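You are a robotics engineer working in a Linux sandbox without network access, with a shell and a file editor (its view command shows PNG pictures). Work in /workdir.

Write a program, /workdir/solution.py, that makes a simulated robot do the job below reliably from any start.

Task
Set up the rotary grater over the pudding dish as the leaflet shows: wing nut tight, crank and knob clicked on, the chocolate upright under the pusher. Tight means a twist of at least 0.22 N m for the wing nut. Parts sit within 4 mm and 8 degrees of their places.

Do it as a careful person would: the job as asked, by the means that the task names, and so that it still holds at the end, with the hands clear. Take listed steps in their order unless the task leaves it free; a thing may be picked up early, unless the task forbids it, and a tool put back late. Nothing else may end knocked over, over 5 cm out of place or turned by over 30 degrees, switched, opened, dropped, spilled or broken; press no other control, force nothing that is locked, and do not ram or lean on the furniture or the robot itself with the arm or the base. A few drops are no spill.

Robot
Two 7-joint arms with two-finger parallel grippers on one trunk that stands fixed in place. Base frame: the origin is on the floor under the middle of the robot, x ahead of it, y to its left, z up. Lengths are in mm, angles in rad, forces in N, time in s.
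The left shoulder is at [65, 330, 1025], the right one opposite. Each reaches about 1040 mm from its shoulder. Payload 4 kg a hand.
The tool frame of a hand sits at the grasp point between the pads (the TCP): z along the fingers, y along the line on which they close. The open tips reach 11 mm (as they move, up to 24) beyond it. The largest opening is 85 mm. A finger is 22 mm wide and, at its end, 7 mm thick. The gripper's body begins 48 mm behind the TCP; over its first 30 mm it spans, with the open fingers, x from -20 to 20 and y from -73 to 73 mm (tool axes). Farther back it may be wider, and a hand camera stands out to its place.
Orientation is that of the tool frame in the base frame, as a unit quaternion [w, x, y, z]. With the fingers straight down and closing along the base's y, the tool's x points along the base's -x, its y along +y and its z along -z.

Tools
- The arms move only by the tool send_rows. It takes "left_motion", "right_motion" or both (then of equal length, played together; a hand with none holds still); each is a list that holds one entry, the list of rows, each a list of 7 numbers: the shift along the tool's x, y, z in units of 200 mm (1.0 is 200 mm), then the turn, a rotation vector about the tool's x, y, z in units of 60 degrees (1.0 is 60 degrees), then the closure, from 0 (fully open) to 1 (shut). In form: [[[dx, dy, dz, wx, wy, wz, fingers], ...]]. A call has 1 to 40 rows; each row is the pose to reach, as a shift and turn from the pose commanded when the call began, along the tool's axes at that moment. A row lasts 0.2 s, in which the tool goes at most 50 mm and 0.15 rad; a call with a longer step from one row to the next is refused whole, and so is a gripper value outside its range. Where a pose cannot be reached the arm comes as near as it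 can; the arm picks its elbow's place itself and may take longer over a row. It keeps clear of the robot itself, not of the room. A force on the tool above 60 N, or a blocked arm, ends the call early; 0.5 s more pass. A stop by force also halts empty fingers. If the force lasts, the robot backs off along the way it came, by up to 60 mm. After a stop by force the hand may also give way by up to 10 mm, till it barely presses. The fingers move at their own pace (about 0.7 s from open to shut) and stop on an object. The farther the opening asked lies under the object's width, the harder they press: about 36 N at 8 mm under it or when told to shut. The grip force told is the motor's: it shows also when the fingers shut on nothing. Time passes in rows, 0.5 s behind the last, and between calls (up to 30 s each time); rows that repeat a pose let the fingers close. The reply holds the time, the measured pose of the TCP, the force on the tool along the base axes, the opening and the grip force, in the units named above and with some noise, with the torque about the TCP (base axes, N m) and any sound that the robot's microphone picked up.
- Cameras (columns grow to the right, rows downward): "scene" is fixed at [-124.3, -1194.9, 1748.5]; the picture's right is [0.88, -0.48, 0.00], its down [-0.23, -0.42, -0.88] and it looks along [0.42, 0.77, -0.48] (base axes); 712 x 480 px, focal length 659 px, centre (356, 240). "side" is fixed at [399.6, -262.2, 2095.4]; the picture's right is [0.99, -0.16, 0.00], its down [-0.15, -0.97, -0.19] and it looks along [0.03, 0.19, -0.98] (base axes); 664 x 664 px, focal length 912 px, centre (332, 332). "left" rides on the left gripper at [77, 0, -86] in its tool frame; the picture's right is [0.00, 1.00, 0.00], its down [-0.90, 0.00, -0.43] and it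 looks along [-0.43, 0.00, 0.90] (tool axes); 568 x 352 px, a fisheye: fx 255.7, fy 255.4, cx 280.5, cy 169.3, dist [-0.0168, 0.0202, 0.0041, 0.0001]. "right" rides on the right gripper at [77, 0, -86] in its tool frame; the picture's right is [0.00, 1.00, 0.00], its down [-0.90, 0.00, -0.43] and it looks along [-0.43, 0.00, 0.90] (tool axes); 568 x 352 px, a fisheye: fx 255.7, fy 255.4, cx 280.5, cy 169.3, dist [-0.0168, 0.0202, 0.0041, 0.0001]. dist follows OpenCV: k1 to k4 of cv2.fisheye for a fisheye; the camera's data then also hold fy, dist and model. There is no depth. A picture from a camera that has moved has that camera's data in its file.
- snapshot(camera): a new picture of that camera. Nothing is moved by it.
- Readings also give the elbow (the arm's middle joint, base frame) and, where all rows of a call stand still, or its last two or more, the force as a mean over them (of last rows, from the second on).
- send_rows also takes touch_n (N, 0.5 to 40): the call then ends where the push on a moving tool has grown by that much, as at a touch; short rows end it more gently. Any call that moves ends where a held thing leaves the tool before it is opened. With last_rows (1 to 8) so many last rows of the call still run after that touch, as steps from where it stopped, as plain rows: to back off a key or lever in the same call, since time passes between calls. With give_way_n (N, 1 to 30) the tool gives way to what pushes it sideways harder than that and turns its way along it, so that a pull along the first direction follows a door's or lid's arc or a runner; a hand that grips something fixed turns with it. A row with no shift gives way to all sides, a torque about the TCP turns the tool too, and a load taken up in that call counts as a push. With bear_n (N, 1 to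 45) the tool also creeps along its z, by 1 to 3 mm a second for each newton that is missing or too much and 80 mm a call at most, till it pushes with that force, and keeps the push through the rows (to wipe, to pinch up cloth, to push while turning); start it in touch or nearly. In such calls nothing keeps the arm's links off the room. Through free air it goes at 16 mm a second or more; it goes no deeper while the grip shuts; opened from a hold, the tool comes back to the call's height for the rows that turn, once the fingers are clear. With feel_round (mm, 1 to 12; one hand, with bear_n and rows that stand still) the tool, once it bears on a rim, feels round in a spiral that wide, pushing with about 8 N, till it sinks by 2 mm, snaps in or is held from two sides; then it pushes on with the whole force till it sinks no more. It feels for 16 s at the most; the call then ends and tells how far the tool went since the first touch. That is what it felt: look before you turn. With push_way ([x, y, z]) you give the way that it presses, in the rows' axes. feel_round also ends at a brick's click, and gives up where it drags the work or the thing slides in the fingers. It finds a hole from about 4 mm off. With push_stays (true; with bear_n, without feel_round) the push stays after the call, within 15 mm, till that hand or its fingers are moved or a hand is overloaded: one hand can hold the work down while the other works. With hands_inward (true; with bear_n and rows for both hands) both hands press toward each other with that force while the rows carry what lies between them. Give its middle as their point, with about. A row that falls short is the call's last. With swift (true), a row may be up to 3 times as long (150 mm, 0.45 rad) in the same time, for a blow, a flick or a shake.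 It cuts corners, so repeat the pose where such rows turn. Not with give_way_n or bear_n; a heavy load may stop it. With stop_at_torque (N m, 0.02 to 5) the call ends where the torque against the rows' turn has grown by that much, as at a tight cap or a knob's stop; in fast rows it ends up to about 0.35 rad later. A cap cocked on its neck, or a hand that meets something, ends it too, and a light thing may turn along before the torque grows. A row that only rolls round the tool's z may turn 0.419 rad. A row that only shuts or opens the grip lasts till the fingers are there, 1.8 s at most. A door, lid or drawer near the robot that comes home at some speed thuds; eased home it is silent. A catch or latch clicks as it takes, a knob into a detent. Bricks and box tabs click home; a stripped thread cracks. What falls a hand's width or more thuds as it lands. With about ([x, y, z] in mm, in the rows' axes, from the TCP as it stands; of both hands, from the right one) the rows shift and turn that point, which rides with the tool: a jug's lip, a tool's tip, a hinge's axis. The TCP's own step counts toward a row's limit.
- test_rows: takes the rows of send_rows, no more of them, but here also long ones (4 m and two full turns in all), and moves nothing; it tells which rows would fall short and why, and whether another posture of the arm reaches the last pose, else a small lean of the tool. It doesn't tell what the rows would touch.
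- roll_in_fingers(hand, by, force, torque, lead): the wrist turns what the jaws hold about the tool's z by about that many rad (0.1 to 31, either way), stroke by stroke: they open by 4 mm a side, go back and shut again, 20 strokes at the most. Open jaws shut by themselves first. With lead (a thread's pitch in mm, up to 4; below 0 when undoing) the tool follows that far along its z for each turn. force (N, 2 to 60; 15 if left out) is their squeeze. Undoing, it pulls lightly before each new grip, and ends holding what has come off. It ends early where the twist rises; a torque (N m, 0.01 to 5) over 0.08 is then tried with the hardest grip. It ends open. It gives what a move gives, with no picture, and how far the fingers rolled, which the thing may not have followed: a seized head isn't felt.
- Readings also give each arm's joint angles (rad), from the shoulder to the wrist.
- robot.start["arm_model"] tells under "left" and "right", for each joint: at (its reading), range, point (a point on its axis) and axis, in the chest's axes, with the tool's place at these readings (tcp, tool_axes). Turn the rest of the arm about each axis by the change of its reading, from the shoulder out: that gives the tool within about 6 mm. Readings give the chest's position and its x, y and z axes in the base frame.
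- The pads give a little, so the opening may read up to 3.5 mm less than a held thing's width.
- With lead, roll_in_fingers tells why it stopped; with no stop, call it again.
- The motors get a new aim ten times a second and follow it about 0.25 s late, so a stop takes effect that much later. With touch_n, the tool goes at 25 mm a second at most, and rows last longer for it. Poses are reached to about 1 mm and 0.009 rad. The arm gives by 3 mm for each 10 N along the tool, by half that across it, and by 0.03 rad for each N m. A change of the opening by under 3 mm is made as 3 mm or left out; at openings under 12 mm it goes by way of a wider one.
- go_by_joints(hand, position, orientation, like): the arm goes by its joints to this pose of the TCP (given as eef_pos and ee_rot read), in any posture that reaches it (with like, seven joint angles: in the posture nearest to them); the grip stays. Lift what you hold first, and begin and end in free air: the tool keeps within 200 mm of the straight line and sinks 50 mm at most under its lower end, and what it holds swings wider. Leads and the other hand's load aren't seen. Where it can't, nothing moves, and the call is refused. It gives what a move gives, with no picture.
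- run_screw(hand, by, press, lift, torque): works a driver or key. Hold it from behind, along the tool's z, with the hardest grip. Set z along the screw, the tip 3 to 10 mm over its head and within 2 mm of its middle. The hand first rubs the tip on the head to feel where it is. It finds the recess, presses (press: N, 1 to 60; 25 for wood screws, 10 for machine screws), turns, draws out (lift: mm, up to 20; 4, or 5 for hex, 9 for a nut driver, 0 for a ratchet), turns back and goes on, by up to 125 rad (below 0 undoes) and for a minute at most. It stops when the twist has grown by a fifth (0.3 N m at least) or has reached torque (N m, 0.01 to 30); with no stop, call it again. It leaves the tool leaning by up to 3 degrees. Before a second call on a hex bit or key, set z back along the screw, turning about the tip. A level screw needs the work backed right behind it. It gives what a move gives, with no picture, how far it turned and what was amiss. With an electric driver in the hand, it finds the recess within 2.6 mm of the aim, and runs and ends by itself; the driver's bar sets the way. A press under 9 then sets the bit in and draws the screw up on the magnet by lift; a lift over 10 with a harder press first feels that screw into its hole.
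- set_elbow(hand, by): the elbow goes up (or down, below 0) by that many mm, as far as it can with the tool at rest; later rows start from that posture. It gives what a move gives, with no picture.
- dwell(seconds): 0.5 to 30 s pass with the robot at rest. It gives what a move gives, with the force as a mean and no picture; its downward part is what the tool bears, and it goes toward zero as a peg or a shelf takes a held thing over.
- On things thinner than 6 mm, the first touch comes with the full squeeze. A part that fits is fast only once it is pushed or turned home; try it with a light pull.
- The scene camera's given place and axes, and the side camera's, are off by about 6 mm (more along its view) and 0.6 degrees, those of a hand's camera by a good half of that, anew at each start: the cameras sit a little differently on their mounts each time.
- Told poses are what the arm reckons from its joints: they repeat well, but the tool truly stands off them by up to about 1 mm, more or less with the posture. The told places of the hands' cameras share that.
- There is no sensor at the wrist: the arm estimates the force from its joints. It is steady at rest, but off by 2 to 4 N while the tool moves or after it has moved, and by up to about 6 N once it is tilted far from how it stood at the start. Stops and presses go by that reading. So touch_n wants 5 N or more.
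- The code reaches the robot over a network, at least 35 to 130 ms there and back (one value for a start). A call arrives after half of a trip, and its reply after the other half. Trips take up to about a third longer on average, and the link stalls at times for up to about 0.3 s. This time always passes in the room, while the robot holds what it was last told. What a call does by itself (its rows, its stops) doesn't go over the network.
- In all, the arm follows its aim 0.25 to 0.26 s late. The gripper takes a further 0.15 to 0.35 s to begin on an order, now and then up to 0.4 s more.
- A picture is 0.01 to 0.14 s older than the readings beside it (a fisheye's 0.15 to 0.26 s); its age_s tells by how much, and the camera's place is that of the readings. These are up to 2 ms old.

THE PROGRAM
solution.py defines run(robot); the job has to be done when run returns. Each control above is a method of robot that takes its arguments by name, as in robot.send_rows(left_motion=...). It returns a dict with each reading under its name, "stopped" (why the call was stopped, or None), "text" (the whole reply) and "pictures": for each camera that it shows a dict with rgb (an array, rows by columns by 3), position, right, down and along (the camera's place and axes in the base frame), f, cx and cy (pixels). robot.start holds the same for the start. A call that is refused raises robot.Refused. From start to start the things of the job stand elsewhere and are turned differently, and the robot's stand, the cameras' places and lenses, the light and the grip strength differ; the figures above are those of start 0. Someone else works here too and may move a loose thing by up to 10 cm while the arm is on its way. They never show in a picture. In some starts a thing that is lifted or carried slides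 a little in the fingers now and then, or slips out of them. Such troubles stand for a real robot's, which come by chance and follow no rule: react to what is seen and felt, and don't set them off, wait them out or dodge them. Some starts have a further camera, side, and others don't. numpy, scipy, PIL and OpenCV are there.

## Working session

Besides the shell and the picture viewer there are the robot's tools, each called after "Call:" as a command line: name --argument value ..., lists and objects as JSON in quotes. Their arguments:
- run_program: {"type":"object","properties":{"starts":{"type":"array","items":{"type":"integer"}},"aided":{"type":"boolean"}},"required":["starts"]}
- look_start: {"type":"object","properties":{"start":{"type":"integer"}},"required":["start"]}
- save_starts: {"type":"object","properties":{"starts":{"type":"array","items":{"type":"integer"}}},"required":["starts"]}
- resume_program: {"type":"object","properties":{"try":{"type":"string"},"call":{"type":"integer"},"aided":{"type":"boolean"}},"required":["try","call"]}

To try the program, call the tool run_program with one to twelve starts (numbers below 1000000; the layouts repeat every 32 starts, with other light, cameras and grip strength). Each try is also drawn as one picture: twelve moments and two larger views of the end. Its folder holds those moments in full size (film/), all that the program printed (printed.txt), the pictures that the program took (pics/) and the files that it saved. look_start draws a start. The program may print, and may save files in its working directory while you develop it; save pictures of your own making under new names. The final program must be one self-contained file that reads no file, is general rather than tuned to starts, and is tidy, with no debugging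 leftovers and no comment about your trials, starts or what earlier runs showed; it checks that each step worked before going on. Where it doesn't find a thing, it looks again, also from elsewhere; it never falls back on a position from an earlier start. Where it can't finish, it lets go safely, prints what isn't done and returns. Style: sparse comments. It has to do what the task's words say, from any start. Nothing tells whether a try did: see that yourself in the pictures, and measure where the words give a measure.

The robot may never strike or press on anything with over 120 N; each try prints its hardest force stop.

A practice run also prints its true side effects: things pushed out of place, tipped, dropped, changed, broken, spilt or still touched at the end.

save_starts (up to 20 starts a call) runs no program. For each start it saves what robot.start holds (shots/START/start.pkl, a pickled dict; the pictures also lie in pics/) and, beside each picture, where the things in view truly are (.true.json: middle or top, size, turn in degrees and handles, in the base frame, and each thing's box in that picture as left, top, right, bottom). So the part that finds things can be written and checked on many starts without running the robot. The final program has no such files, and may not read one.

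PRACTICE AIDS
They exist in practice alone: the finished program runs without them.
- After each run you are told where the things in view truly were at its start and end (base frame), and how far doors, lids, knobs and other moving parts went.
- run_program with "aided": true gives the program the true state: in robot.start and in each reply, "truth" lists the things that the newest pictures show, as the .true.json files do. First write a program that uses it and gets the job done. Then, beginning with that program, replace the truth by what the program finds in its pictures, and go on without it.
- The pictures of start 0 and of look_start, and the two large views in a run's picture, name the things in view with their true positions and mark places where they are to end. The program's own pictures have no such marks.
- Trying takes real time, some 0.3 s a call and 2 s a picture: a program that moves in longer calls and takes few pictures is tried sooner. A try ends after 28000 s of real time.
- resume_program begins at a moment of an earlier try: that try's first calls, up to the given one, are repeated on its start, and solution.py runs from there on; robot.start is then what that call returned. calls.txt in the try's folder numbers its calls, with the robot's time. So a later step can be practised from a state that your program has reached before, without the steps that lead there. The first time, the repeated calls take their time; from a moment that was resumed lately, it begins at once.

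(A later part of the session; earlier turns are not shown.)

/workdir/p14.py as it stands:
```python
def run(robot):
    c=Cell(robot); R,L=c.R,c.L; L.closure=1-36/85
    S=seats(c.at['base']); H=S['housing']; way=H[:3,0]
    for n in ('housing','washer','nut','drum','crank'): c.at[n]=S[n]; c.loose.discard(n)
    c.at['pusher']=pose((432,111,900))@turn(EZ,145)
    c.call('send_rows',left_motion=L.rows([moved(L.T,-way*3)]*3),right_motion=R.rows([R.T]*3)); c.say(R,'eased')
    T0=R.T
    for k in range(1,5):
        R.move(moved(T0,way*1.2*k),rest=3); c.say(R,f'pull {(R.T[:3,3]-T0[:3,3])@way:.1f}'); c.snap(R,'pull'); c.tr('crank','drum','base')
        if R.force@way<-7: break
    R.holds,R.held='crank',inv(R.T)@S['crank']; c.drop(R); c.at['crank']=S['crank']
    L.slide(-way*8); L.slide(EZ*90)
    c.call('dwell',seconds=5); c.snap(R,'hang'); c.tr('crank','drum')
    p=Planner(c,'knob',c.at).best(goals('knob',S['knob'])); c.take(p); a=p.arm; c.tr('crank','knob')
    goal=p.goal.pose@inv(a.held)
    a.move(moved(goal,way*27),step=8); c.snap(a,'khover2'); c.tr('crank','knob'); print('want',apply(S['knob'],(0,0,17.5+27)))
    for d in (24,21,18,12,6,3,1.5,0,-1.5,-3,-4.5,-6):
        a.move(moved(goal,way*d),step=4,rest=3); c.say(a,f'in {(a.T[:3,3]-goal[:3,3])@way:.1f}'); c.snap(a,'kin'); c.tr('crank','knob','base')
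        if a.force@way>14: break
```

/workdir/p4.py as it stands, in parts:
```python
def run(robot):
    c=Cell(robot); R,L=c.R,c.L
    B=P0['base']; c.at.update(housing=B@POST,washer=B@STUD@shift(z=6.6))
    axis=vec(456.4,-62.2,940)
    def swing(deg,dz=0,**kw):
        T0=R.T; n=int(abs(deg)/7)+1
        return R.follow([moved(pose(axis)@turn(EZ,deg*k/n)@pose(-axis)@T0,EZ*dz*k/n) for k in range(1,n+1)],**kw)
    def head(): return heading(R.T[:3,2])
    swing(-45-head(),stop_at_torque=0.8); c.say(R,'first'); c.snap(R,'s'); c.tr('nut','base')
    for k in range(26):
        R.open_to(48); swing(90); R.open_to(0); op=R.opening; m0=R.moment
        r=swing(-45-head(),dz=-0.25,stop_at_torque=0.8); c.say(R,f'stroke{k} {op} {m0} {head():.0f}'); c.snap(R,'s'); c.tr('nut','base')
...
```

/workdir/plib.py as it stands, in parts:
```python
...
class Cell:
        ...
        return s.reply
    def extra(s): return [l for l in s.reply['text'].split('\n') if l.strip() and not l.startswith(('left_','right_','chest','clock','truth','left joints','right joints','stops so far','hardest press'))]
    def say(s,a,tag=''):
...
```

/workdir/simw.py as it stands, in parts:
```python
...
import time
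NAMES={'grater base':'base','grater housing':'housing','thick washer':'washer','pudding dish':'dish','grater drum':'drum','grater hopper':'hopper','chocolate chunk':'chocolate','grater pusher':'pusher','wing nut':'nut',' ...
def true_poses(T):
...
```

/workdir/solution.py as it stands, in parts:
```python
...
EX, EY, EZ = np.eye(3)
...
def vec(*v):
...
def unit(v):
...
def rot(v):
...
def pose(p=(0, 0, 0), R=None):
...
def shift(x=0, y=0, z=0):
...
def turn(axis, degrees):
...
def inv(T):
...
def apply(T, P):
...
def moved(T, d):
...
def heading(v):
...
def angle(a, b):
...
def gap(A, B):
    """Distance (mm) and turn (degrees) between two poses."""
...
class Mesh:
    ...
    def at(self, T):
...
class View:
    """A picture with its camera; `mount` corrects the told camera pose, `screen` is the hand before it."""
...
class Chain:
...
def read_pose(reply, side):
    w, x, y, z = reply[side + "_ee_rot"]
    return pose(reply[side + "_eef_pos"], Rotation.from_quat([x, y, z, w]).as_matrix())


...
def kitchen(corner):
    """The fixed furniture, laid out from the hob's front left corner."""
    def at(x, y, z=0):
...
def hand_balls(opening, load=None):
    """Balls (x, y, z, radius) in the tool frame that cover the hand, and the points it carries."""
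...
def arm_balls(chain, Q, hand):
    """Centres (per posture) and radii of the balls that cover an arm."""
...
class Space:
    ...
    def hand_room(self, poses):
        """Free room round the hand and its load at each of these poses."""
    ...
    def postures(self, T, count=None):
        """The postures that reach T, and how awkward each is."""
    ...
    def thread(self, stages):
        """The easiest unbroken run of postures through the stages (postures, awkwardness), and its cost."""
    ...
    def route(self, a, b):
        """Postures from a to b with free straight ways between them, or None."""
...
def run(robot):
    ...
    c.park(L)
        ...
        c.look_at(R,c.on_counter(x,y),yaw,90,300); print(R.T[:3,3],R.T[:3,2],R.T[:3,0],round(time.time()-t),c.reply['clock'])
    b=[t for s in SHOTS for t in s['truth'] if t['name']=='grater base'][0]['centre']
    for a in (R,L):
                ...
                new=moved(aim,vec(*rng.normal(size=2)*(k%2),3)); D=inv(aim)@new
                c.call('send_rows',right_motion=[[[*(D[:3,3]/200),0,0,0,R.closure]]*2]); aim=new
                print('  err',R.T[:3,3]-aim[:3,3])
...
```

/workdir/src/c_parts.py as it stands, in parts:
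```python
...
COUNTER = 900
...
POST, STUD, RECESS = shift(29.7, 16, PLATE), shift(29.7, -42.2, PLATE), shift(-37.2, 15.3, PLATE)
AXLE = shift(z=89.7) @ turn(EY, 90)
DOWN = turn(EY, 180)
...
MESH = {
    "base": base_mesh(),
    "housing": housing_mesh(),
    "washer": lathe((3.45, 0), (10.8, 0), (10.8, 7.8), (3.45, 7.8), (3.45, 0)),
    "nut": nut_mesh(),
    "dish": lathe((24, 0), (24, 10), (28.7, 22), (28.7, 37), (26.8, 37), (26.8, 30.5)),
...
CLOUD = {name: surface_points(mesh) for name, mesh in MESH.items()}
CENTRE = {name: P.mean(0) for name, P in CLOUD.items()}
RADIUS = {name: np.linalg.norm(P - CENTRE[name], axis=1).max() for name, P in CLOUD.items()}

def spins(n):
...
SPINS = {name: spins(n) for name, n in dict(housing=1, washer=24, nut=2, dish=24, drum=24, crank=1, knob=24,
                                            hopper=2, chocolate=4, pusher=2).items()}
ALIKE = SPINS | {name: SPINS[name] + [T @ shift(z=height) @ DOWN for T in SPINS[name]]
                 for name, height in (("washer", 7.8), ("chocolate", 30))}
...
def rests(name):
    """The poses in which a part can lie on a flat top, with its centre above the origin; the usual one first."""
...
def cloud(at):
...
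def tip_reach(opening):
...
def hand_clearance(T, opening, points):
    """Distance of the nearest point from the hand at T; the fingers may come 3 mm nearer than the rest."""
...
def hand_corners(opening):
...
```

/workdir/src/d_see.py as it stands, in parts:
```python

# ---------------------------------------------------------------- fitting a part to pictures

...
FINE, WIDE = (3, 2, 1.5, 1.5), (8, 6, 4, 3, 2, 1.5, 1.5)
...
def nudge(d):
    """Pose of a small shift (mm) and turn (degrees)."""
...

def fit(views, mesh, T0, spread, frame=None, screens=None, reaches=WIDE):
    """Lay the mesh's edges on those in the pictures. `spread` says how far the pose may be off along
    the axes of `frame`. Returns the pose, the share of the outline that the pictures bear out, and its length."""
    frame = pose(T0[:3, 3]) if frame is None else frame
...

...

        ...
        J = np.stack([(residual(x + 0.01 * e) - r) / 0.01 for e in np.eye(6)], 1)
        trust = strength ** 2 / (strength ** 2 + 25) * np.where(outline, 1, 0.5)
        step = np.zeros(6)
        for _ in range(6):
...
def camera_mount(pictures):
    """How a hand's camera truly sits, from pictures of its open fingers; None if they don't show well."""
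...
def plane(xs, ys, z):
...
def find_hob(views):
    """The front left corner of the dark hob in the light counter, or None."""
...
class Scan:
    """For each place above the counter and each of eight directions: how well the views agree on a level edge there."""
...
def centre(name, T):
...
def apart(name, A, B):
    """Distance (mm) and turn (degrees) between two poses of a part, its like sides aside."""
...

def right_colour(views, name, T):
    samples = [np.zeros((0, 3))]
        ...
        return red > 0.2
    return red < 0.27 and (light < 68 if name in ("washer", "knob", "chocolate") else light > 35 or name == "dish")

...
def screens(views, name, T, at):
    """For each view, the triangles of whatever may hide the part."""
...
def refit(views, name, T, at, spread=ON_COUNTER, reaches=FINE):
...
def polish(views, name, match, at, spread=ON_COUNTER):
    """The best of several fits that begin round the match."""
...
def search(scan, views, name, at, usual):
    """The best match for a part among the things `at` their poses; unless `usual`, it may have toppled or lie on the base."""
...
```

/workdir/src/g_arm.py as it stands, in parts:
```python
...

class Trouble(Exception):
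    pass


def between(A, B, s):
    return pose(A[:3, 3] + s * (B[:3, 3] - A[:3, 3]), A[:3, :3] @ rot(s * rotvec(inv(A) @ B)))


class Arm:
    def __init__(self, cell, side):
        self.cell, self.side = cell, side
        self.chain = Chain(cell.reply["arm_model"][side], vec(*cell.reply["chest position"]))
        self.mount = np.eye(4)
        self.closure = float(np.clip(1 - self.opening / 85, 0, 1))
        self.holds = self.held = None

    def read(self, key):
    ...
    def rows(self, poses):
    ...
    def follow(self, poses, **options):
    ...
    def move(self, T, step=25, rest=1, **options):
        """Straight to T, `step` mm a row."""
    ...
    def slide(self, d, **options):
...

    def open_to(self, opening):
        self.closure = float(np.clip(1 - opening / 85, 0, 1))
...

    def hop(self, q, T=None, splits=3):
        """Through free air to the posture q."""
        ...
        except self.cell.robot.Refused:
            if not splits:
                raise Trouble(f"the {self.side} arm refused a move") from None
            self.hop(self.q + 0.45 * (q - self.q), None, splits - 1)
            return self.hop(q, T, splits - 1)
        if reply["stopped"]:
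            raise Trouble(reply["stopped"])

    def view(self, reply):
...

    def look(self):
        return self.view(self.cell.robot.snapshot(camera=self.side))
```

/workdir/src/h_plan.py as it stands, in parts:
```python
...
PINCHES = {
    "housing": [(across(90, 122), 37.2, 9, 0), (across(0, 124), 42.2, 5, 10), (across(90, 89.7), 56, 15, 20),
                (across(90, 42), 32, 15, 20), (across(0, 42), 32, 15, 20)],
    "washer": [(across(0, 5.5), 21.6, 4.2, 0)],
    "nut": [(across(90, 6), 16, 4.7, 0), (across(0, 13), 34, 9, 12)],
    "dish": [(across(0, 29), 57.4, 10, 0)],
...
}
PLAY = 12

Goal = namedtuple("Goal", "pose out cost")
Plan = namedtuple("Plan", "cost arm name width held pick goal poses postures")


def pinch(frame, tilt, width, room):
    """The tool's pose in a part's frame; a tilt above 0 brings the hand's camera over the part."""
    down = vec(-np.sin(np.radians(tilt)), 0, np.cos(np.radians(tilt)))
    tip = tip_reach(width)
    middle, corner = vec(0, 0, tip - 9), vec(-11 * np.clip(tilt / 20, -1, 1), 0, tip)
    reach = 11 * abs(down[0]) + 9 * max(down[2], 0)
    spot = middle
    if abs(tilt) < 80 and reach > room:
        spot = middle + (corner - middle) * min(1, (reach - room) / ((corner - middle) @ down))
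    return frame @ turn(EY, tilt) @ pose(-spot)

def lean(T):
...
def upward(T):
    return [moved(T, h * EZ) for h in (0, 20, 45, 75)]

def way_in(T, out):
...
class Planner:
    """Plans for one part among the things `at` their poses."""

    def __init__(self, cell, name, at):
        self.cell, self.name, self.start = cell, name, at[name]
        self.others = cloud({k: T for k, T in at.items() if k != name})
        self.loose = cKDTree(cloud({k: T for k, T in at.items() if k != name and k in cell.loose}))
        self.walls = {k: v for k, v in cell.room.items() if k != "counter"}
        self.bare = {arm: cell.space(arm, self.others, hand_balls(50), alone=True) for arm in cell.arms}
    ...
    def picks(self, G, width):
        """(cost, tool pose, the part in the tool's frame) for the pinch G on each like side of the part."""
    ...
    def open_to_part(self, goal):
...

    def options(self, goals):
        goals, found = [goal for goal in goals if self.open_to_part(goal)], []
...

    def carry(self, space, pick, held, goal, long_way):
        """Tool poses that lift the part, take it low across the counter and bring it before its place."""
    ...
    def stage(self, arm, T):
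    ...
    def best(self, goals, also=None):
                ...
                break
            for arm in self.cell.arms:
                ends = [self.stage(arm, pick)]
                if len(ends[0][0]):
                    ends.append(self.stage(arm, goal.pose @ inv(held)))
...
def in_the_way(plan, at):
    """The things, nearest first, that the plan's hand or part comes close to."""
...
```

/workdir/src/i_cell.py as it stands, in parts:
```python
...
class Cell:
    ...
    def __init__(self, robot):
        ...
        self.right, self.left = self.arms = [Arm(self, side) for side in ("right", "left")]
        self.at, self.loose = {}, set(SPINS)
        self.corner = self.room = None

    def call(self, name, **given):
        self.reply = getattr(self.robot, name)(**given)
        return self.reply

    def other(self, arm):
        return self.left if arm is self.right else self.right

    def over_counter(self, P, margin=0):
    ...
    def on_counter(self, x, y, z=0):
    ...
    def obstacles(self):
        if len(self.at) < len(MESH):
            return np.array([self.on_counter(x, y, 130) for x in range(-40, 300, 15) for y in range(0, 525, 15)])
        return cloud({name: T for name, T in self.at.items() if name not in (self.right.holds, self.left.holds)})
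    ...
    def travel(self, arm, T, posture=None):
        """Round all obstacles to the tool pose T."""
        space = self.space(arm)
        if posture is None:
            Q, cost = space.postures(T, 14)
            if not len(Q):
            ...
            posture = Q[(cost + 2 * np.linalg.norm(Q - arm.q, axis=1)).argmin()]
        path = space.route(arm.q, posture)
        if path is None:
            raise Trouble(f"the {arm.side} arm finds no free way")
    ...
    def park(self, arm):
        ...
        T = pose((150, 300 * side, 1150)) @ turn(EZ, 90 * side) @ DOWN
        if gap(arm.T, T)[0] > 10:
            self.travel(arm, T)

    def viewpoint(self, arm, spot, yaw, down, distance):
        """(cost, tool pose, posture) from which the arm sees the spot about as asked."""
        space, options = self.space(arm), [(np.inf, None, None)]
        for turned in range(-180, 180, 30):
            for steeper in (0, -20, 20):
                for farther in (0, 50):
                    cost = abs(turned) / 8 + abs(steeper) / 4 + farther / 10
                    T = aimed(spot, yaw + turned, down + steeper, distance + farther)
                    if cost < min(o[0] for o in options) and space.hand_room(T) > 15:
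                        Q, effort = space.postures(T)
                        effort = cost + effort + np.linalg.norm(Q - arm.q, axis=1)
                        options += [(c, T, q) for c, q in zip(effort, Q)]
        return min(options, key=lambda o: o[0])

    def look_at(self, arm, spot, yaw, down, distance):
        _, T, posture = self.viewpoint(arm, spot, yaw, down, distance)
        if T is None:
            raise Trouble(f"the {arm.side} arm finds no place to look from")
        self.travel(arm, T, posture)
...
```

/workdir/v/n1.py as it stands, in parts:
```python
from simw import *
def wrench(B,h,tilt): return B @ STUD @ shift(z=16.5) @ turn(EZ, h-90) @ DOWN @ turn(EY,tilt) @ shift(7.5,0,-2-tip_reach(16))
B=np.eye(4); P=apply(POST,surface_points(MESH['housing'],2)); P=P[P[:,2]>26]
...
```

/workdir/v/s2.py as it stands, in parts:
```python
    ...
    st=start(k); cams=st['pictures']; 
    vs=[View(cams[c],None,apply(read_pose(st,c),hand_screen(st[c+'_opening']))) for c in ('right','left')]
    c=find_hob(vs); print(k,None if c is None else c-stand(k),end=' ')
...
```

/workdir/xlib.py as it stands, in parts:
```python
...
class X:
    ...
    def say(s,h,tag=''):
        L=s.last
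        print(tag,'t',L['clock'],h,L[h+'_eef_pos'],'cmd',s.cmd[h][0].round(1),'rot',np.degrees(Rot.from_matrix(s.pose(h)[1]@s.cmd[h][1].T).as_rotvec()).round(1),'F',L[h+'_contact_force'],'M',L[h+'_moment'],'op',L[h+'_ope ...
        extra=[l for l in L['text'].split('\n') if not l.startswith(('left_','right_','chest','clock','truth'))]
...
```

View /workdir/v/a.png

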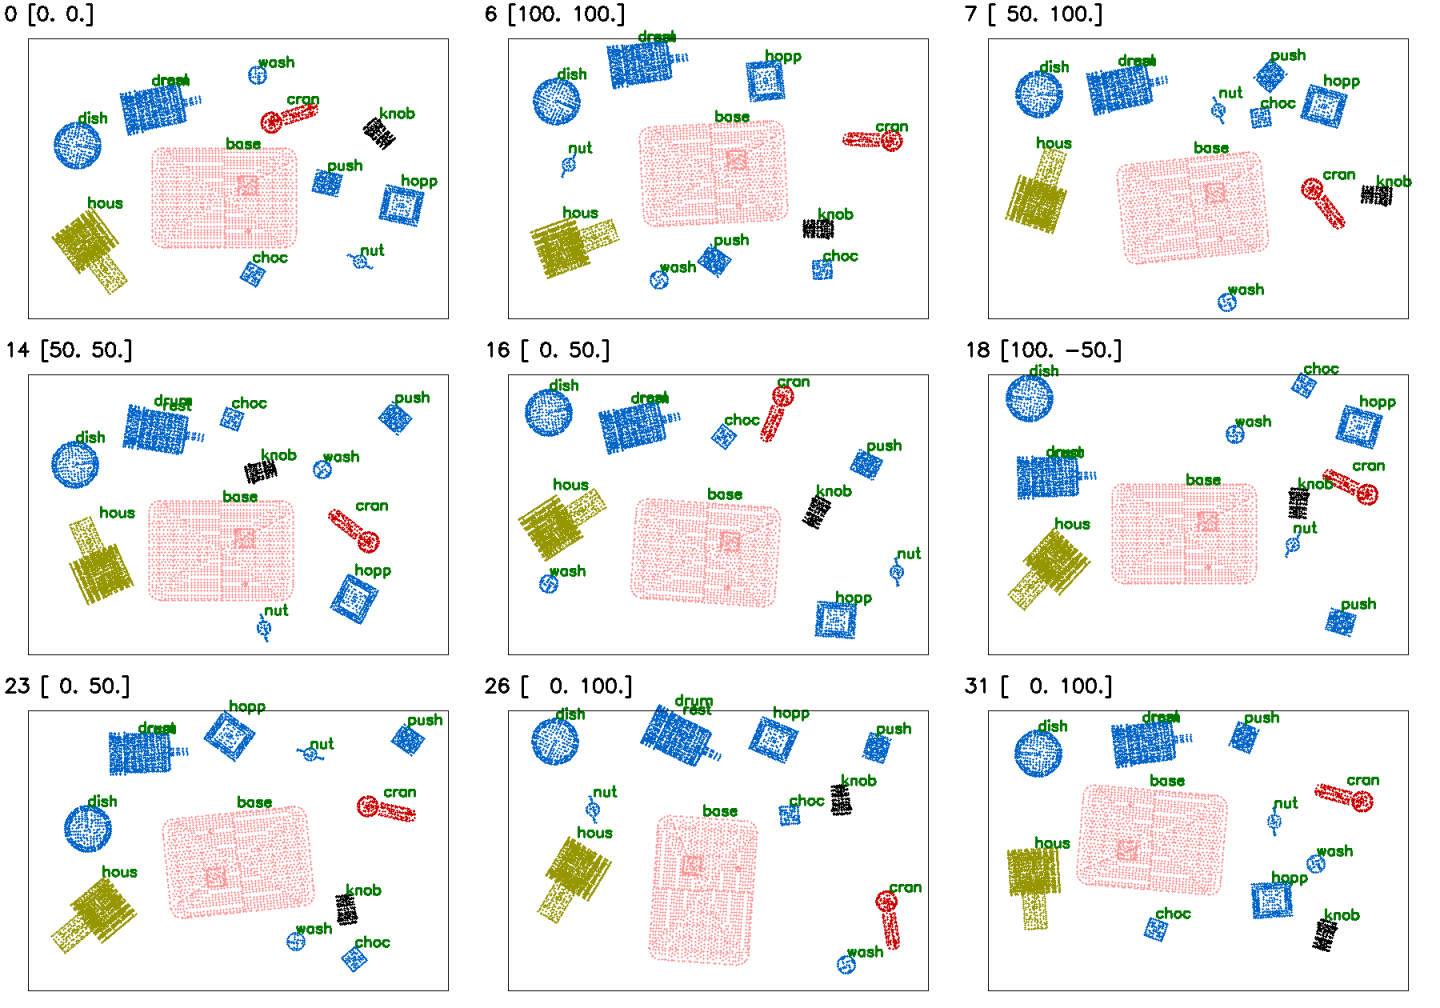

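```bash
cd /workdir; python - <<'E'
h=open('src/h_plan.py').read()
h=h.replace('''PLAY = 12
''','''PLAY = 12

# in the leaflet's order: what a part sits on, its pose there, and how far before that it starts its way in
SEATS = {
    "housing": ("base", POST, 48),
    "washer": ("base", STUD @ shift(z=6.6), 30),
    "nut": ("base", STUD @ shift(z=20.6), 18),
    "dish": ("base", RECESS @ shift(z=-3), 22),
    "drum": ("housing", AXLE @ shift(z=49.5) @ DOWN, 88),
    "crank": ("housing", AXLE @ shift(z=34), 28),
    "knob": ("crank", shift(52, 0, 7.5), 35),
    "hopper": ("housing", shift(z=119), 24),
    "chocolate": ("housing", shift(z=140), 30),
    "pusher": ("housing", shift(z=142.5), 29),
}
''')
h=h.replace('''def pinch(frame''','''def seat_of(name, at, loose):
    parent, T, _ = SEATS[name]
    return (seat_of(parent, at, loose) if parent in loose else at[parent]) @ T


def seat_goals(name, at, loose):
    T = seat_of(name, at, loose)
    return [Goal(T @ S, T[:3, 2] * SEATS[name][2], 0) for S in (spins(24) if name == "nut" else SPINS[name])]


def pinch(frame''')
h=h.replace('''    """Plans for one part among the things `at` their poses."""

    def __init__(self, cell, name, at):
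        self.cell, self.name, self.start = cell, name, at[name]
''','''    """Plans for one part among the things `at` their poses; `holder` is the arm that has it already."""

    def __init__(self, cell, name, at, holder=None):
        self.cell, self.name, self.start, self.holder = cell, name, at[name], holder
''')
h=h.replace('''        self.loose = cKDTree(cloud({k: T for k, T in at.items() if k != name and k in cell.loose}))
''','''        self.loose = cKDTree(cloud({k: T for k, T in at.items() if k != name and k in cell.loose}))
''')
a=h.index('    def options(self, goals):'); b=h.index('    def carry(')
h=h[:a]+'''    def grips(self):
        """(cost, width, tool pose, the part in the tool's frame) for all ways to take the part."""
        if self.holder:
            return [(0, round(self.holder.opening), self.holder.T, self.holder.held)]
        return [(cost + c, width, T, held)
                for frame, width, room, cost in PINCHES[self.name]
                for flip in ((0, 180) if len(SPINS[self.name]) == 1 else (0,))
                for tilt in range(-170, 171, 10)
                for c, T, held in self.picks(pinch(frame @ turn(EZ, flip), tilt, width, room), width)]

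    def options(self, goals):
        goals, places, found = [goal for goal in goals if self.open_to_part(goal)], {}, []
        for cost, width, T, held in self.grips() if goals else ():
            key = (held.round(1) + 0).tobytes()
            if key not in places:
                places[key] = list(self.places(held, width, goals))
            for c, goal in places[key]:
                turned = 3 - np.trace((T @ held)[:3, :3].T @ goal.pose[:3, :3])
                found.append((cost + c + turned, width, T, held, goal))
        return sorted(found, key=lambda option: option[0])

'''+h[b:]
h=h.replace('''            for arm in self.cell.arms:
                ends = [self.stage(arm, pick)]
''','''            for arm in [self.holder] if self.holder else self.cell.arms:
                ends = [(arm.q[None], np.zeros(1)) if self.holder else self.stage(arm, pick)]
''')
h=h.replace('''    return [moved(T, h * EZ) for h in (0, 20, 45, 75)]''','''    return [moved(T, h * EZ) for h in (0, 20, 40, 60)]''')
h+='''

def wrench(base, swing, tilt):
    """The tool's pose on the wing nut, swung round the stud from the side away from the post."""
    return base @ STUD @ shift(z=16.5) @ turn(EZ, swing - 90) @ DOWN @ turn(EY, tilt) @ shift(7.5, 0, -2 - tip_reach(16))


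def backing(drum):
    """(cost, tool pose) in which two fingers, 36 mm apart, rest against the end of the drum's collar."""
    along = heading(-drum[:3, 2])
    for roll, tilt, flip in product((0, 20, -20, 40, -40), (0, 20, 40), (0, 180)):
        R = turn(EZ, along + 180) @ turn(EX, roll) @ DOWN @ turn(EY, tilt) @ turn(EZ, flip)
        T = pose(apply(drum, (0, 0, 96))) @ R @ shift(z=(3 if tilt else 12) - tip_reach(36))
        depth = apply(inv(drum) @ T, hand_corners(36)[:2])[..., 2].min() - 96
        yield abs(roll) / 8 + tilt / 8, moved(T, -depth * drum[:3, 2])
'''
open('src/h_plan.py','w').write(h)

g=open('src/g_arm.py').read()
g=g.replace('''    def look(self):
''','''    def look(self):
        self.cell.call("dwell", seconds=0.5)
''')
g=g.replace('''            if not splits:
                raise Trouble(f"the {self.side} arm refused a move") from None
            self.hop(self.q + 0.45 * (q - self.q), None, splits - 1)
            return self.hop(q, T, splits - 1)
        if reply["stopped"]:
            raise Trouble(reply["stopped"])
''','''            if splits:
                self.hop(self.q + 0.45 * (q - self.q), None, splits - 1)
                return self.hop(q, T, splits - 1)
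            reply = self.move(T)
        self.check(reply)

    def check(self, reply):
        if reply["stopped"]:
            raise Trouble(reply["stopped"])
        if self.holds and self.opening < self.width - 5:
            raise Trouble(f"the {self.holds} has slipped out of the fingers")
''')
g=g.replace("self.holds = self.held = None","self.holds = self.held = self.width = None")
g=g.replace("splits=3","splits=2")
g=g.replace('''    def open_to(self''','''    def go(self, T, **options):
        self.check(self.move(T, **options))

    def open_to(self''')
open('src/g_arm.py','w').write(g)

c=open('src/i_cell.py').read()
c=c.replace('''        self.at, self.loose = {}, set(SPINS)
        self.corner = self.room = None
''','''        self.at, self.loose = {}, set(SEATS)
        self.corner = self.room = None
        self.snapped = False
''')
c=c.replace('''        self.reply = getattr(self.robot, name)(**given)
''','''        self.reply = getattr(self.robot, name)(**given)
        self.snapped |= "snap" in self.reply["text"].partition("heard")[2]
        for arm in self.arms:
            if arm.holds:
                self.at[arm.holds] = arm.T @ arm.held
''')
c=c.replace('''        if len(self.at) < len(MESH):
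''','''        if not self.at:
''')
c=c.replace('''        space = self.space(arm)
        if posture is None:
''','''        space = self.space(arm)
        if posture is None:
''')
c=c.replace('''        path = space.route(arm.q, posture)
''','''        space.room = self.room | {"counter": self.room["counter"] - vec(0, 0, 0, 40) * self.room["counter"][:, 2:3]}
        path = space.route(arm.q, posture)
''')
c=c.replace('''        if gap(arm.T, T)[0] > 10:
            self.travel(arm, T)
''','''        if gap(arm.T, T)[0] > 10:
            self.travel(arm, T)

    def withdraw(self, arm):
        """Out from among the things, by the straight ways that leave the hand most room."""
        points, space = self.obstacles(), self.space(arm)
        for _ in range(4):
            T = arm.T
            if space.hand_room(T) > 14 and T[2, 3] > COUNTER + 65:
                return

            def room(way):
                poses = [moved(T, d * way) for d in (4, 10, 20, 35)]
                if not len(space.postures(poses[-1], 12)[0]):
                    return -100
                return sum(min(hand_clearance(A, round(arm.opening), points), 9) for A in poses) + space.hand_room(poses[-1]) / 2 + 5 * way[2]

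            back = -T[:3, 2]
            ways = [unit(a * back + b * EZ + c * T[:3, 0]) for a, b, c in ((1, 0, 0), (0, 1, 0), (1, 1, 0), (1, 0, 1), (1, 0, -1))]
            arm.go(moved(T, 35 * max(ways, key=room)), step=12)
''')
open('src/i_cell.py','w').write(c)
E
cat > src/j_watch.py <<'E'


# ---------------------------------------------------------------- keeping track of the things

SURVEY = ((60, 100, -60), (200, 110, -45), (200, 270, 0), (190, 420, 45), (50, 420, 90), (50, 270, 30))
LARGE_FIRST = ("base", "housing", "drum", "dish", "hopper", "crank", "pusher", "chocolate", "knob", "washer", "nut")
NEAR_ALIKE = {"knob": shift(z=35) @ DOWN, "hopper": turn(EZ, 90), "pusher": turn(EZ, 90)}
LEANING = vec(15, 15, 3, 6, 6, 15)
IN_FINGERS, SLIPPED = vec(0.7, 0.3, 0.7, 0.5, 1.5, 0.5), vec(5, 0.5, 5, 1.5, 15, 1.5)


class Watch(Cell):
    def __init__(self, robot):
        super().__init__(robot)
        self.missing = set()

    def assembly(self):
        return {name: T for name, T in self.at.items() if name not in self.loose and name != "rest"}

    def put(self, name, T):
        """Note a thing's new pose; what is mounted on the base goes with it."""
        if name == "base" and name in self.at:
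            change = T @ inv(self.at[name])
            self.at.update({part: change @ A for part, A in self.assembly().items()})
        self.at[name] = T
        self.missing.discard(name)

    def calibrate(self, arm, views):
        for attempt in range(4):
            mount = camera_mount([view.pic for view in views])
            if mount is not None:
                arm.mount = mount
                for view in views:
                    view.mount = mount
                return
            views.append(self.look_at(arm, self.on_counter(120, 400 - 90 * attempt), 40 * attempt, 90, 260))
        raise Trouble(f"the {arm.side} camera doesn't show its fingers")

    def get_bearings(self):
        views = [arm.view(self.reply) for arm in self.arms]
        self.corner = find_hob(views)
        if self.corner is None:
            self.corner = find_hob([View(self.robot.snapshot(camera="scene")["pictures"]["scene"], screen=np.zeros((0, 3, 3)))])
        if self.corner is None:
            raise Trouble("the counter isn't in sight")
        self.room = kitchen(self.corner)
        for arm in self.arms:
            arm.open_to(85)
        self.park(self.right)
        views = [self.look_at(self.left, self.on_counter(x, y), yaw, 85, 290) for x, y, yaw in ((60, 400, 30), (110, 250, 0))]
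        self.calibrate(self.left, views)
        self.park(self.left)
        more = [self.look_at(self.right, self.on_counter(x, y), yaw, 85, 290) for x, y, yaw in SURVEY]
        self.calibrate(self.right, more)
        self.missing = set(LARGE_FIRST)
        self.recognise(views + more, True)
        self.find_missing()
        drum = self.at["drum"]
        self.at["rest"] = shift(*apply(drum, (0, 0, 51))[:2], COUNTER) @ turn(EZ, heading(drum[:3, 2]))

    def recognise(self, views, usual):
        scan = Scan(views, self.corner + (-60, -60), self.corner + (340, 540))
        for name in LARGE_FIRST:
            if name in self.missing:
                known = {k: T for k, T in self.at.items() if k not in self.missing}
                match = search(scan, views, name, known, usual)
                if match.share > 0.5:
                    self.put(name, match.pose)

    def find_missing(self):
        """Look for the missing things round where they were, then all over the counter."""
        arms = [arm for arm in self.arms if not arm.holds]
        spots = [(centre(name, self.at[name])[:2] - self.corner, yaw) for name in self.missing & set(self.at) for yaw in (-70, 0, 70)]
        rounds = [[(*np.clip(p + 45 * vec(0, np.sign(yaw)), 0, (260, 480)), yaw) for p, yaw in spots], SURVEY,
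                  [(x, y, -yaw) for x, y, yaw in SURVEY]]
        for k, stops in enumerate(rounds):
            if self.missing and stops:
                arm = arms[(k + (np.mean(stops, 0)[1] + self.corner[1] > 60)) % len(arms)]
                if not self.other(arm).holds:
                    self.park(self.other(arm))
                arm.open_to(85)
                self.recognise([self.look_at(arm, self.on_counter(x, y), yaw, 80, 270) for x, y, yaw in stops], False)
        if self.missing:
            raise Lost(f"can't find the {' and the '.join(sorted(self.missing))}")

    def locate(self, view, name):
        """Take a loose part's pose anew from a close picture."""
        T = self.at[name]
        match = polish([view], name, refit([view], name, T, self.at, reaches=WIDE), self.at)
        if name in NEAR_ALIKE and (name != "knob" or abs(T[2, 2]) < 0.5):
            rivals = [resting(name, match.pose @ NEAR_ALIKE[name])]
            match = max(match, *(polish([view], name, refit([view], name, A, self.at), self.at) for A in rivals), key=share)
        if match.share < 0.5:
            self.missing.add(name)
            raise Trouble(f"the {name} isn't where it was")
        self.put(name, match.pose)

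    def locate_assembly(self, view, focus):
        """Take the pose of the base and all on it anew, going most by what is near the focus."""
        parts = self.assembly()
        mesh = sum((MESH[name].at(inv(parts["base"]) @ T) for name, T in parts.items() if name != "base"), MESH["base"])
        hiding = [[view.screen] + [apply(T, MESH[name].tris) for name, T in self.at.items() if name not in parts]]
        match = fit([view], mesh, parts["base"], vec(4, 4, 0.7, 0.1, 0.1, 2), pose(focus), hiding, WIDE, 45)
        if match.share < 0.4:
            self.missing.add("base")
            raise Trouble("the base isn't where it was")
        self.put("base", match.pose)

    def locate_in_hand(self, view, arm):
        """Take the held part's pose in the fingers anew."""
        name, T = arm.holds, arm.T
        mesh, hiding = MESH[name], screens([view], name, T @ arm.held, self.at)
        pads = T @ shift(z=tip_reach(arm.opening) - 8)
        match = fit([view], mesh, T @ arm.held, IN_FINGERS, pads, hiding, FINE)
        if match.share < 0.65:
            for x, z, turned in product((0, -4, 4), (0, 4), (0, -15, 15)):
                start = pads @ nudge(vec(x, 0, z, 0, turned, 0)) @ inv(pads) @ T @ arm.held
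                slipped = fit([view], mesh, start, SLIPPED, pads, hiding, WIDE[2:])
                match = max(match, slipped._replace(share=slipped.share - 0.1), key=share)
        if match.share > 0.35:
            arm.held = inv(T) @ match.pose
            self.at[name] = match.pose
        return match.share

    def watch(self, view, near):
        """Notice if a loose thing near this point has been moved."""
        for name in self.loose - {arm.holds for arm in self.arms}:
            T = self.at[name]
            if np.linalg.norm(centre(name, T) - near) < 170:
                match = refit([view], name, T, self.at, reaches=WIDE[1:])
                if match.length > 1.5 * RADIUS[name] + 10 and match.share < 0.2:
                    self.missing.add(name)
        if self.missing:
            raise Trouble(f"the {' and the '.join(sorted(self.missing))} has been moved")
E
cat > src/k_handle.py <<'E'


# ---------------------------------------------------------------- taking, carrying and setting down

HOVER = 55


class Handler(Watch):
    def holder(self, name):
        return next((arm for arm in self.arms if arm.holds == name), None)

    def plan(self, name, goals, at=None, also=None):
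        return Planner(self, name, self.at if at is None else at, self.holder(name) if at is None else None).best(goals, also)

    def take(self, plan):
        arm, name = plan.arm, plan.name
        self.park(self.other(arm))
        arm.open_to(plan.width + PLAY)
        self.travel(arm, plan.poses[0], plan.postures[1])
        arm.go(moved(plan.pick, HOVER * EZ))
        view, before = arm.look(), self.at[name]
        self.locate(view, name)
        self.watch(view, plan.pick[:3, 3])
        pick = min((self.at[name] @ S @ inv(before) @ plan.pick for S in spins(360 if len(SPINS[name]) > 4 else len(SPINS[name]))),
                   key=lambda T: gap(T, plan.pick)[1])
        far, turned = gap(pick, plan.pick)
        if far > 7 or turned > 12:
            raise Trouble(f"the {name} lies otherwise than thought")
        arm.go(moved(pick, 35 * EZ), touch_n=12)
        try:
            arm.go(pick, step=4, touch_n=10)
            arm.open_to(0)
            if not -4.5 < arm.opening - plan.width < 3:
                raise Trouble(f"the fingers have missed the {name}")
        except Trouble:
            self.missing.add(name)
            raise
        arm.holds, arm.held, arm.width = name, inv(arm.T) @ pick @ plan.held, arm.opening
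        arm.go(moved(arm.T, 25 * EZ), step=8)

    def fetch(self, plan):
        """Bring the part before its goal."""
        arm = plan.arm
        if not arm.holds:
            self.take(plan)
        self.park(self.other(arm))
        for T, q in zip(plan.poses, plan.postures[1:]):
            arm.hop(q, T)

    def let_go(self, arm):
        arm.holds = None
        arm.open_to(min(85, arm.opening + PLAY - 2))
        arm.go(arm.T @ shift(z=-20), step=8)
        self.withdraw(arm)

    def set_down(self, plan):
        arm, name = plan.arm, plan.name
        self.fetch(plan)
        view = arm.look()
        self.locate_in_hand(view, arm)
        low = apply(plan.goal.pose, CLOUD[name])[:, 2].min()
        T = plan.goal.pose @ inv(arm.held)
        arm.go(moved(T, 8 * EZ), step=5, touch_n=10)
        arm.move(moved(T, (COUNTER - 3 - low) * EZ), step=1.5, touch_n=6)
        self.let_go(arm)
        self.at[name] = resting(name, self.at[name])
        self.locate(arm.look(), name)

    def free_spots(self, name, at, keep_clear=()):
        """Places on the counter, well apart, where the part can stand; the roomiest first."""
        P = plane(np.arange(0, 260, 15), np.arange(30, 480, 15), 0).reshape(-1, 3) + self.on_counter(0, 0)
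        taken = np.r_[cloud({k: T for k, T in at.items() if k != name}), np.reshape(keep_clear, (-1, 3))]
        room = cKDTree(taken[:, :2]).query(P[:, :2])[0] - RADIUS[name]
        worth = np.minimum(room, 45) - 0.06 * np.linalg.norm(P - centre(name, at[name]), axis=1) - 0.15 * np.maximum(P[:, 0] - 480, 0)
        spots = []
        for k in np.argsort(-worth):
            if room[k] > 6 and all(np.linalg.norm(P[k] - spot) > 80 for spot in spots):
                spots.append(P[k])
        return spots[:4]

    def lay_anew(self, name, suits, keep_clear=()):
        """A plan that lays the part elsewhere so that it suits what comes next; `suits` gives the cost of that."""
        planner, best = Planner(self, name, self.at, self.holder(name)), None
        order = sorted(range(len(rests(name))), key=lambda k: (k > 0 or name == "knob") * centre(name, rests(name)[k])[2])
        for k in order[name == "drum":] if name != "dish" else order[:1]:
            rest = rests(name)[k]
            turns = spins(8)[:max(1, 8 // len(SPINS[name])) if abs(rest[2, 2]) > 0.99 else 8]
            for spot in self.free_spots(name, self.at, keep_clear):
                for S in turns:
                    T = pose(spot) @ S @ rest
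                    plan = planner.best([Goal(T @ A, 25 * EZ, 0) for A in ALIKE[name]])
                    if plan and (best is None or plan.cost < best.cost):
                        plan = plan._replace(cost=plan.cost + suits(self.at | {name: T}))
                        if plan.cost < (best.cost if best else np.inf):
                            best = plan
                if best and best.cost < 45:
                    return best
            if best:
                return best
        return None
E
cat > src/l_job.py <<'E'


# ---------------------------------------------------------------- the job

SWING = 58
TIGHT = 0.8


class Job(Handler):
    def foreseen(self, name, at):
        """The things as they will stand when it is this part's turn."""
        earlier = list(SEATS)[:list(SEATS).index(name)]
        return at | {part: seat_of(part, at, self.loose) for part in earlier if part in self.loose}

    def seat_plan(self, name, at=None):
        things = self.at if at is None else self.foreseen(name, at)
        loose, self.loose = self.loose, self.loose - set(list(SEATS)[:list(SEATS).index(name)])
        try:
            backed = (lambda plan: self.backing_pose(plan, things) is not None) if name in ("crank", "knob") else None
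            return self.plan(name, seat_goals(name, things, self.loose), None if at is None else things, backed)
        finally:
            self.loose = loose

    def seat_cost(self, name, at):
        plan = self.seat_plan(name, at)
        return plan.cost if plan else np.inf

    def backing_pose(self, plan, at):
        """Tool pose and posture in which the other hand backs the drum while the plan's hand pushes."""
        arm, other = plan.arm, self.other(plan.arm)
        points = cloud({k: T for k, T in at.items() if k not in (plan.name, "drum")})
        space = self.space(other, points, hand_balls(36), alone=True)
        C, r = arm_balls(arm.chain, np.array(plan.postures[-2:]), hand_balls(plan.width))
        space.balls = np.r_[space.balls, np.c_[C[0], r], np.c_[C[1], r]]
        best = np.inf, None
        for cost, T in sorted(backing(at["drum"]), key=lambda option: option[0]):
            before = moved(T, 10 * at["drum"][:3, 2])
            if cost < best[0] and min(hand_clearance(A, 36, points) for A in [T] + upward(before)) > 6:
                Q, effort = space.thread([space.postures(A, 14) for A in (moved(before, 60 * EZ), T)])
                if cost + effort < best[0]:
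                    best = cost + effort, (T, Q[0])
        return best[1]

    def next_move(self, name):
        """A plan that mounts the part, or else one that makes way for that."""
        direct = self.seat_plan(name)
        if direct and (direct.cost < 40 or self.holder(name) or self.moves[name] > 1):
            return direct, True
        self.moves[name] += 1
        if not self.holder(name):
            others = {k: self.at[k] for k in self.loose - {name}}
            ideal = self.seat_plan(name, {k: T for k, T in self.at.items() if k not in others})
            if ideal and ideal.cost < 40:
                for blocker in in_the_way(ideal, others):
                    plan = self.lay_anew(blocker, lambda at: self.seat_cost(blocker, at), swept(ideal))
                    if plan:
                        return plan, False
        plan = self.lay_anew(name, lambda at: self.seat_cost(name, at))
        if plan and (not direct or plan.cost < direct.cost + 15):
            return plan, False
        if direct:
            return direct, True
        raise Lost(f"there is no way to bring the {name} to its place")

    def aim(self, plan):
        """Look at the held part and its seat; the seat as the plan has the part turned in it."""
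        arm, name = plan.arm, plan.name
        own_turn = inv(seat_of(name, self.at, self.loose)) @ plan.goal.pose
        view = arm.look()
        self.locate_in_hand(view, arm)
        self.locate_assembly(view, plan.goal.pose[:3, 3] + 0.4 * plan.goal.out)
        if name == "knob":
            self.at["crank"] = self.hanging([view]).pose
        seat = seat_of(name, self.at, self.loose) @ own_turn
        far, turned = gap(seat @ inv(arm.held), plan.goal.pose @ inv(plan.held))
        if (far > 8 or turned > 10) and not any(Planner(self, name, self.at).places(arm.held, plan.width, [plan.goal._replace(pose=seat)])):
            raise Trouble(f"the {name} has shifted in the fingers")
        return seat

    def hanging(self, views):
        T = self.at["crank"]
        starts = [T @ turn(EZ, swung) for swung in (0, -4, 4)]
        hiding = screens(views, "crank", T, self.at)
        return max((fit(views, MESH["crank"], A, vec(0.4, 0.7, 0.7, 0.7, 0.7, 5), A, hiding) for A in starts), key=share)

    def insert(self, arm, seat):
        """Slide the held part along its axis into its seat."""
        name, way, T = arm.holds, -seat[:3, 2], seat @ inv(arm.held)
        arm.go(moved(T, -(SEATS[name][2] - 4) * way), step=5, rest=2, touch_n=10)

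        def short():
            return (T[:3, 3] - arm.T[:3, 3]) @ way

        arm.move(moved(T, 0 * way if name == "chocolate" else 3 * way), step=1.5, touch_n=7)
        if short() > 2 + 3 * (name in ("crank", "knob")) and arm.opening > arm.width - 5:
            arm.slide(-2 * way)
            arm.follow([arm.T] * 3, bear_n=8, feel_round=4, push_way=(way @ arm.T[:3, :3]).tolist())
        if arm.opening < arm.width - 5:
            raise Trouble(f"the {name} has slipped out of the fingers")
        if short() > 2.5 + 3 * (name in ("crank", "knob")):
            arm.go(moved(arm.T, (short() - SEATS[name][2]) * way), step=5)
            raise Trouble(f"the {name} doesn't go in")

    def back_drum(self, plan):
        other, found = self.other(plan.arm), self.backing_pose(plan, self.at)
        if found is None:
            raise Trouble("the other hand can't get behind the drum")
        (T, posture), out = found, self.at["drum"][:3, 2]
        other.open_to(36)
        self.travel(other, moved(T, 10 * out + 60 * EZ), posture)
        other.go(moved(T, 10 * out), step=8, touch_n=12)
        other.move(moved(T, -4 * out), step=1, touch_n=5)
        other.slide(0.8 * out)

    def click_on(self, arm, way):
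        """Press with both hands toward each other until the part snaps on."""
        other, name = self.other(arm), arm.holds

        def press(force):
            steps = {hand: sign * force * 0.15 * (1 + (hand.T[:3, 2] @ way) ** 2) * way for hand, sign in ((arm, 1), (other, -1))}
            self.call("send_rows", **{hand.side + "_motion": hand.rows([moved(hand.T, d)] * 3) for hand, d in steps.items()})

        pressed = 0
        while not self.snapped and pressed < 48 and -arm.force @ way < 34:
            press(4)
            pressed += 4
        press(-pressed)
        if not self.snapped:
            arm.go(moved(arm.T, -SEATS[name][2] * way), step=4, touch_n=7)
            raise Trouble(f"the {name} doesn't click on")

    def seat(self, plan):
        arm, name = plan.arm, plan.name
        self.fetch(plan)
        if name in ("crank", "knob"):
            self.back_drum(plan)
        seat, self.snapped = self.aim(plan), False
        self.insert(arm, seat)
        if name in ("crank", "knob"):
            self.click_on(arm, -seat[:3, 2])
        self.loose.discard(name)
        arm.holds, self.at[name] = None, seat
        if name == "chocolate":
            self.at[name] = seat @ shift(z=-27.3)
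        self.let_go(arm)
        if name in ("crank", "knob"):
            self.other(arm).go(moved(self.other(arm).T, 10 * self.at["drum"][:3, 2]), step=5)
            self.withdraw(self.other(arm))
        self.confirm(name, [arm.look()])

    def confirm(self, name, views):
        T = self.at[name]
        match = self.hanging(views) if name == "crank" else refit(views, name, T, self.at, vec(1.5, 1.5, 1.5, 3, 3, 3))
        return match

    def nut_postures(self):
        """The arm and lean that turn the wing nut most easily, and the posture to begin in."""
        base, points, best = self.at["base"], cloud({k: T for k, T in self.at.items() if k not in ("nut", "washer", "base")}), (np.inf,)
        for arm, tilt in product(self.arms, (45, 50, 40)):
            poses = [wrench(base, 0, tilt) @ shift(z=-45)] + [wrench(base, swing, tilt) for swing in (0, 30, SWING, 30, 0, -30, -SWING)]
            space = self.space(arm, points, hand_balls(46), alone=True)
            Q, cost = space.thread([space.postures(T, 14) for T in poses])
            free = min(hand_clearance(T, 46, points) for T in poses)
            if free > 3:
                best = min(best, (cost + 20 / free + abs(tilt - 45) / 2, arm, tilt, Q and Q[0]), key=lambda option: option[0])
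        if len(best) == 1:
            raise Lost("there is no room to turn the wing nut")
        return best[1:]

    def tighten(self):
        """Turn the wing nut stroke by stroke, taking it now by its hub, now by its wing tips."""
        arm, tilt, posture = self.nut_postures()
        self.park(self.other(arm))
        arm.open_to(46)
        self.travel(arm, wrench(self.at["base"], 0, tilt) @ shift(z=-45), posture)
        view = arm.look()
        self.locate_assembly(view, self.at["nut"][:3, 3])
        base, turned = self.at["base"], 0

        def swing():
            return heading((inv(base) @ arm.T)[:3, 2]) - 90

        def sweep(to, step, sink=0, **options):
            swings = np.linspace(swing(), to, int(abs(to - swing()) / step) + 2)[1:]
            return arm.follow([moved(wrench(base, s, tilt), -sink * EZ) for s in swings], **options)

        def twist():
            return self.call("dwell", seconds=0.5)[arm.side + "_moment"][2]

        wings = heading((inv(base) @ self.at["nut"])[:3, 0]) - 90
        arm.go(wrench(base, 0, tilt), step=5, touch_n=12)
        while turned < 9 * 360:
            wings = (wings + SWING - 18) % 180 - SWING + 18
            start = min(wings, SWING)
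            arm.check(sweep(start, 8))
            arm.open_to(0)
            if arm.opening < 12:
                raise Trouble("the wing nut isn't on its stud")
            load = 0
            while swing() > 2 - SWING and load < TIGHT:
                stopped = sweep(-SWING, 8 if turned < 4.5 * 360 else 4, 0.5, stop_at_torque=float(np.clip(TIGHT - load, 0.3, 0.7)))["stopped"]
                load = twist() if stopped or turned > 4.5 * 360 else 0
            turned += start - swing()
            wings = swing() + (11 if arm.opening < 20 else min(wings - start + 4, 85))
            arm.open_to(46)
            if load >= TIGHT and turned > 4 * 360:
                break
        else:
            raise Trouble("the wing nut doesn't get tight")
        self.at["nut"] = base @ STUD @ shift(z=14.5) @ turn(EZ, wings + 90)
        self.tight = True
        sweep(np.clip(swing(), -40, 40), 8)
        arm.go(arm.T @ shift(z=-25), step=8)
        self.withdraw(arm)

    def recover(self):
        for arm in self.arms:
            if arm.holds and arm.opening < arm.width - 5:
                self.missing.add(arm.holds)
                arm.holds = None
            if not arm.holds:
                if arm.closure > 0.99:
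                    arm.open_to(min(85, arm.opening + PLAY))
                self.withdraw(arm)

    def step(self):
        """The next thing to be done; false when nothing is left."""
        self.find_missing()
        name = next((name for name in SEATS if name in self.loose), None)
        held = next((arm.holds for arm in self.arms if arm.holds), name)
        if held != name:
            self.set_down(self.lay_anew(held, lambda at: self.seat_cost(held, at)))
        elif "nut" not in self.loose and not self.tight:
            self.tighten()
        elif name:
            plan, final = self.next_move(name)
            self.seat(plan) if final else self.set_down(plan)
        else:
            return False
        return True

    def do(self):
        self.tight, self.moves = False, dict.fromkeys(SEATS, 0)
        self.get_bearings()
        troubles = 0
        while True:
            try:
                if not self.step():
                    break
            except Trouble as trouble:
                print("trying again:", trouble)
                troubles += 1
                if troubles > 12:
                    raise Lost("too many things went wrong")
                self.recover()
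        for arm in self.arms:
            self.park(arm)


def run(robot):
    job = Job(robot)
    job.do()
E
python - <<'E'
g=open('/workdir/src/g_arm.py').read()
g=g.replace('''class Trouble(Exception):
    pass
''','''class Trouble(Exception):
    """A step went wrong and can be tried again."""


class Lost(Exception):
    """The job can't be finished."""
''')
open('/workdir/src/g_arm.py','w').write(g)
h=open('/workdir/src/h_plan.py').read()
h=h.replace('''def wrench(''','''def swept(plan):
    """Points of the hand and the part where they pass low over the counter."""
    poses = upward(plan.pick) + way_in(plan.goal.pose @ inv(plan.held), plan.goal.out)
    P = np.concatenate([apply(T, np.r_[hand_corners(plan.width + PLAY).reshape(-1, 3), apply(plan.held, CLOUD[plan.name])]) for T in poses])
    return P[P[:, 2] < COUNTER + 75]


def wrench(''')
open('/workdir/src/h_plan.py','w').write(h)
d=open('/workdir/src/d_see.py').read()
d=d.replace('''def fit(views, mesh, T0, spread, frame=None, screens=None, reaches=WIDE):
    """Lay the mesh's edges on those in the pictures. `spread` says how far the pose may be off along
    the axes of `frame`. Returns the pose, the share of the outline that the pictures bear out, and its length."""''','''def fit(views, mesh, T0, spread, frame=None, screens=None, reaches=WIDE, focus=np.inf):
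    """Lay the mesh's edges on those in the pictures. `spread` says how far the pose may be off along the axes
    of `frame`; edges within `focus` mm of it count most. Gives the pose, the share of the edges that the
    pictures bear out, and the length of the outline in sight."""''')
d=d.replace('''        trust = strength ** 2 / (strength ** 2 + 25) * np.where(outline, 1, 0.5)
''','''        far = np.linalg.norm(apply(inv(frame) @ T, np.concatenate([s[1] for s in seen])), axis=1)
        trust = strength ** 2 / (strength ** 2 + 25) * np.where(outline, 1, 0.5) / (1 + (far / focus) ** 2)
''')
d=d.replace('''def right_colour(''','''def resting(name, T):
    """The pose nearest to T in which the part rests on the counter."""
    down = -T[2, :3]
    options = [rest @ S for rest in rests(name)[name == "drum":] for S in ALIKE[name]]
    rest = min(options, key=lambda A: angle(-A[2, :3], down))
    R = rot(np.radians(angle(-rest[2, :3], down)) * unit(np.cross(T[:3, :3] @ -rest[2, :3], -EZ))) @ T[:3, :3]
    return pose(vec(*centre(name, T)[:2], COUNTER + centre(name, rest)[2]) - R @ CENTRE[name], R)


def right_colour(''')
open('/workdir/src/d_see.py','w').write(d)
c=open('/workdir/src/c_parts.py').read()
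c=c.replace('''CENTRE = {name: P.mean(0) for name, P in CLOUD.items()}
''','''CENTRE = {name: P.mean(0) * ((1, 1, 1) if name in ("housing", "crank") else EZ) for name, P in CLOUD.items()}
CENTRE["washer"], CENTRE["chocolate"] = 3.9 * EZ, 15 * EZ
''')
open('/workdir/src/c_parts.py','w').write(c)
E
cat > dev_tail.py <<'E'


# ---- dev logging
import pickle, time, traceback, functools, sys
np.set_printoptions(precision=1, suppress=True, linewidth=220)
_LOG = open('trace.txt', 'w'); _N = [0]; _T0 = time.time(); _JOB = []; _TAG = ['']; _DEPTH = [0]
NAMES={'grater base':'base','grater housing':'housing','thick washer':'washer','pudding dish':'dish','grater drum':'drum','grater hopper':'hopper','chocolate chunk':'chocolate','grater pusher':'pusher','wing nut':'nut','grater crank':'crank','crank knob':'knob','drum rest':'rest'}
def log(*a):
    print(f'[{_N[0]} {time.time()-_T0:.0f}s]', ' ' * _DEPTH[0], *a, file=_LOG, flush=True)
def _state(job):
    return dict(at=dict(job.at), loose=set(job.loose), missing=set(job.missing), corner=job.corner, tight=getattr(job,'tight',False), moves=dict(getattr(job,'moves',{})),
                arms={a.side: (a.mount, a.closure, a.holds, a.held, a.width) for a in job.arms}, n=_N[0])
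class _Robot:
    def __init__(s, robot): s.r = robot; s.start = robot.start; s.Refused = robot.Refused
    def __getattr__(s, name):
        def f(**kw):
            try: r = getattr(s.r, name)(**kw)
            except s.Refused as e:
                log('REFUSED', name, str(e)[:300]); raise
            _N[0] += 1
            if name == 'snapshot':
                j = _JOB[0]; cam = kw['camera']
                rec = dict(tag=f'{_TAG[0]}@{_N[0]}', cam=cam, pic=r['pictures'][cam], truth=r.get('truth'), left=j.left.T, right=j.right.T, op=(j.left.opening, j.right.opening), mount=getattr(getattr(j, cam, None), 'mount', None), state=_state(j))
                with open('log.pkl', 'ab') as o: pickle.dump(rec, o)
                s.truth = {NAMES[t['name']]: t for t in r.get('truth') or [] if t['name'] in NAMES}
            else:
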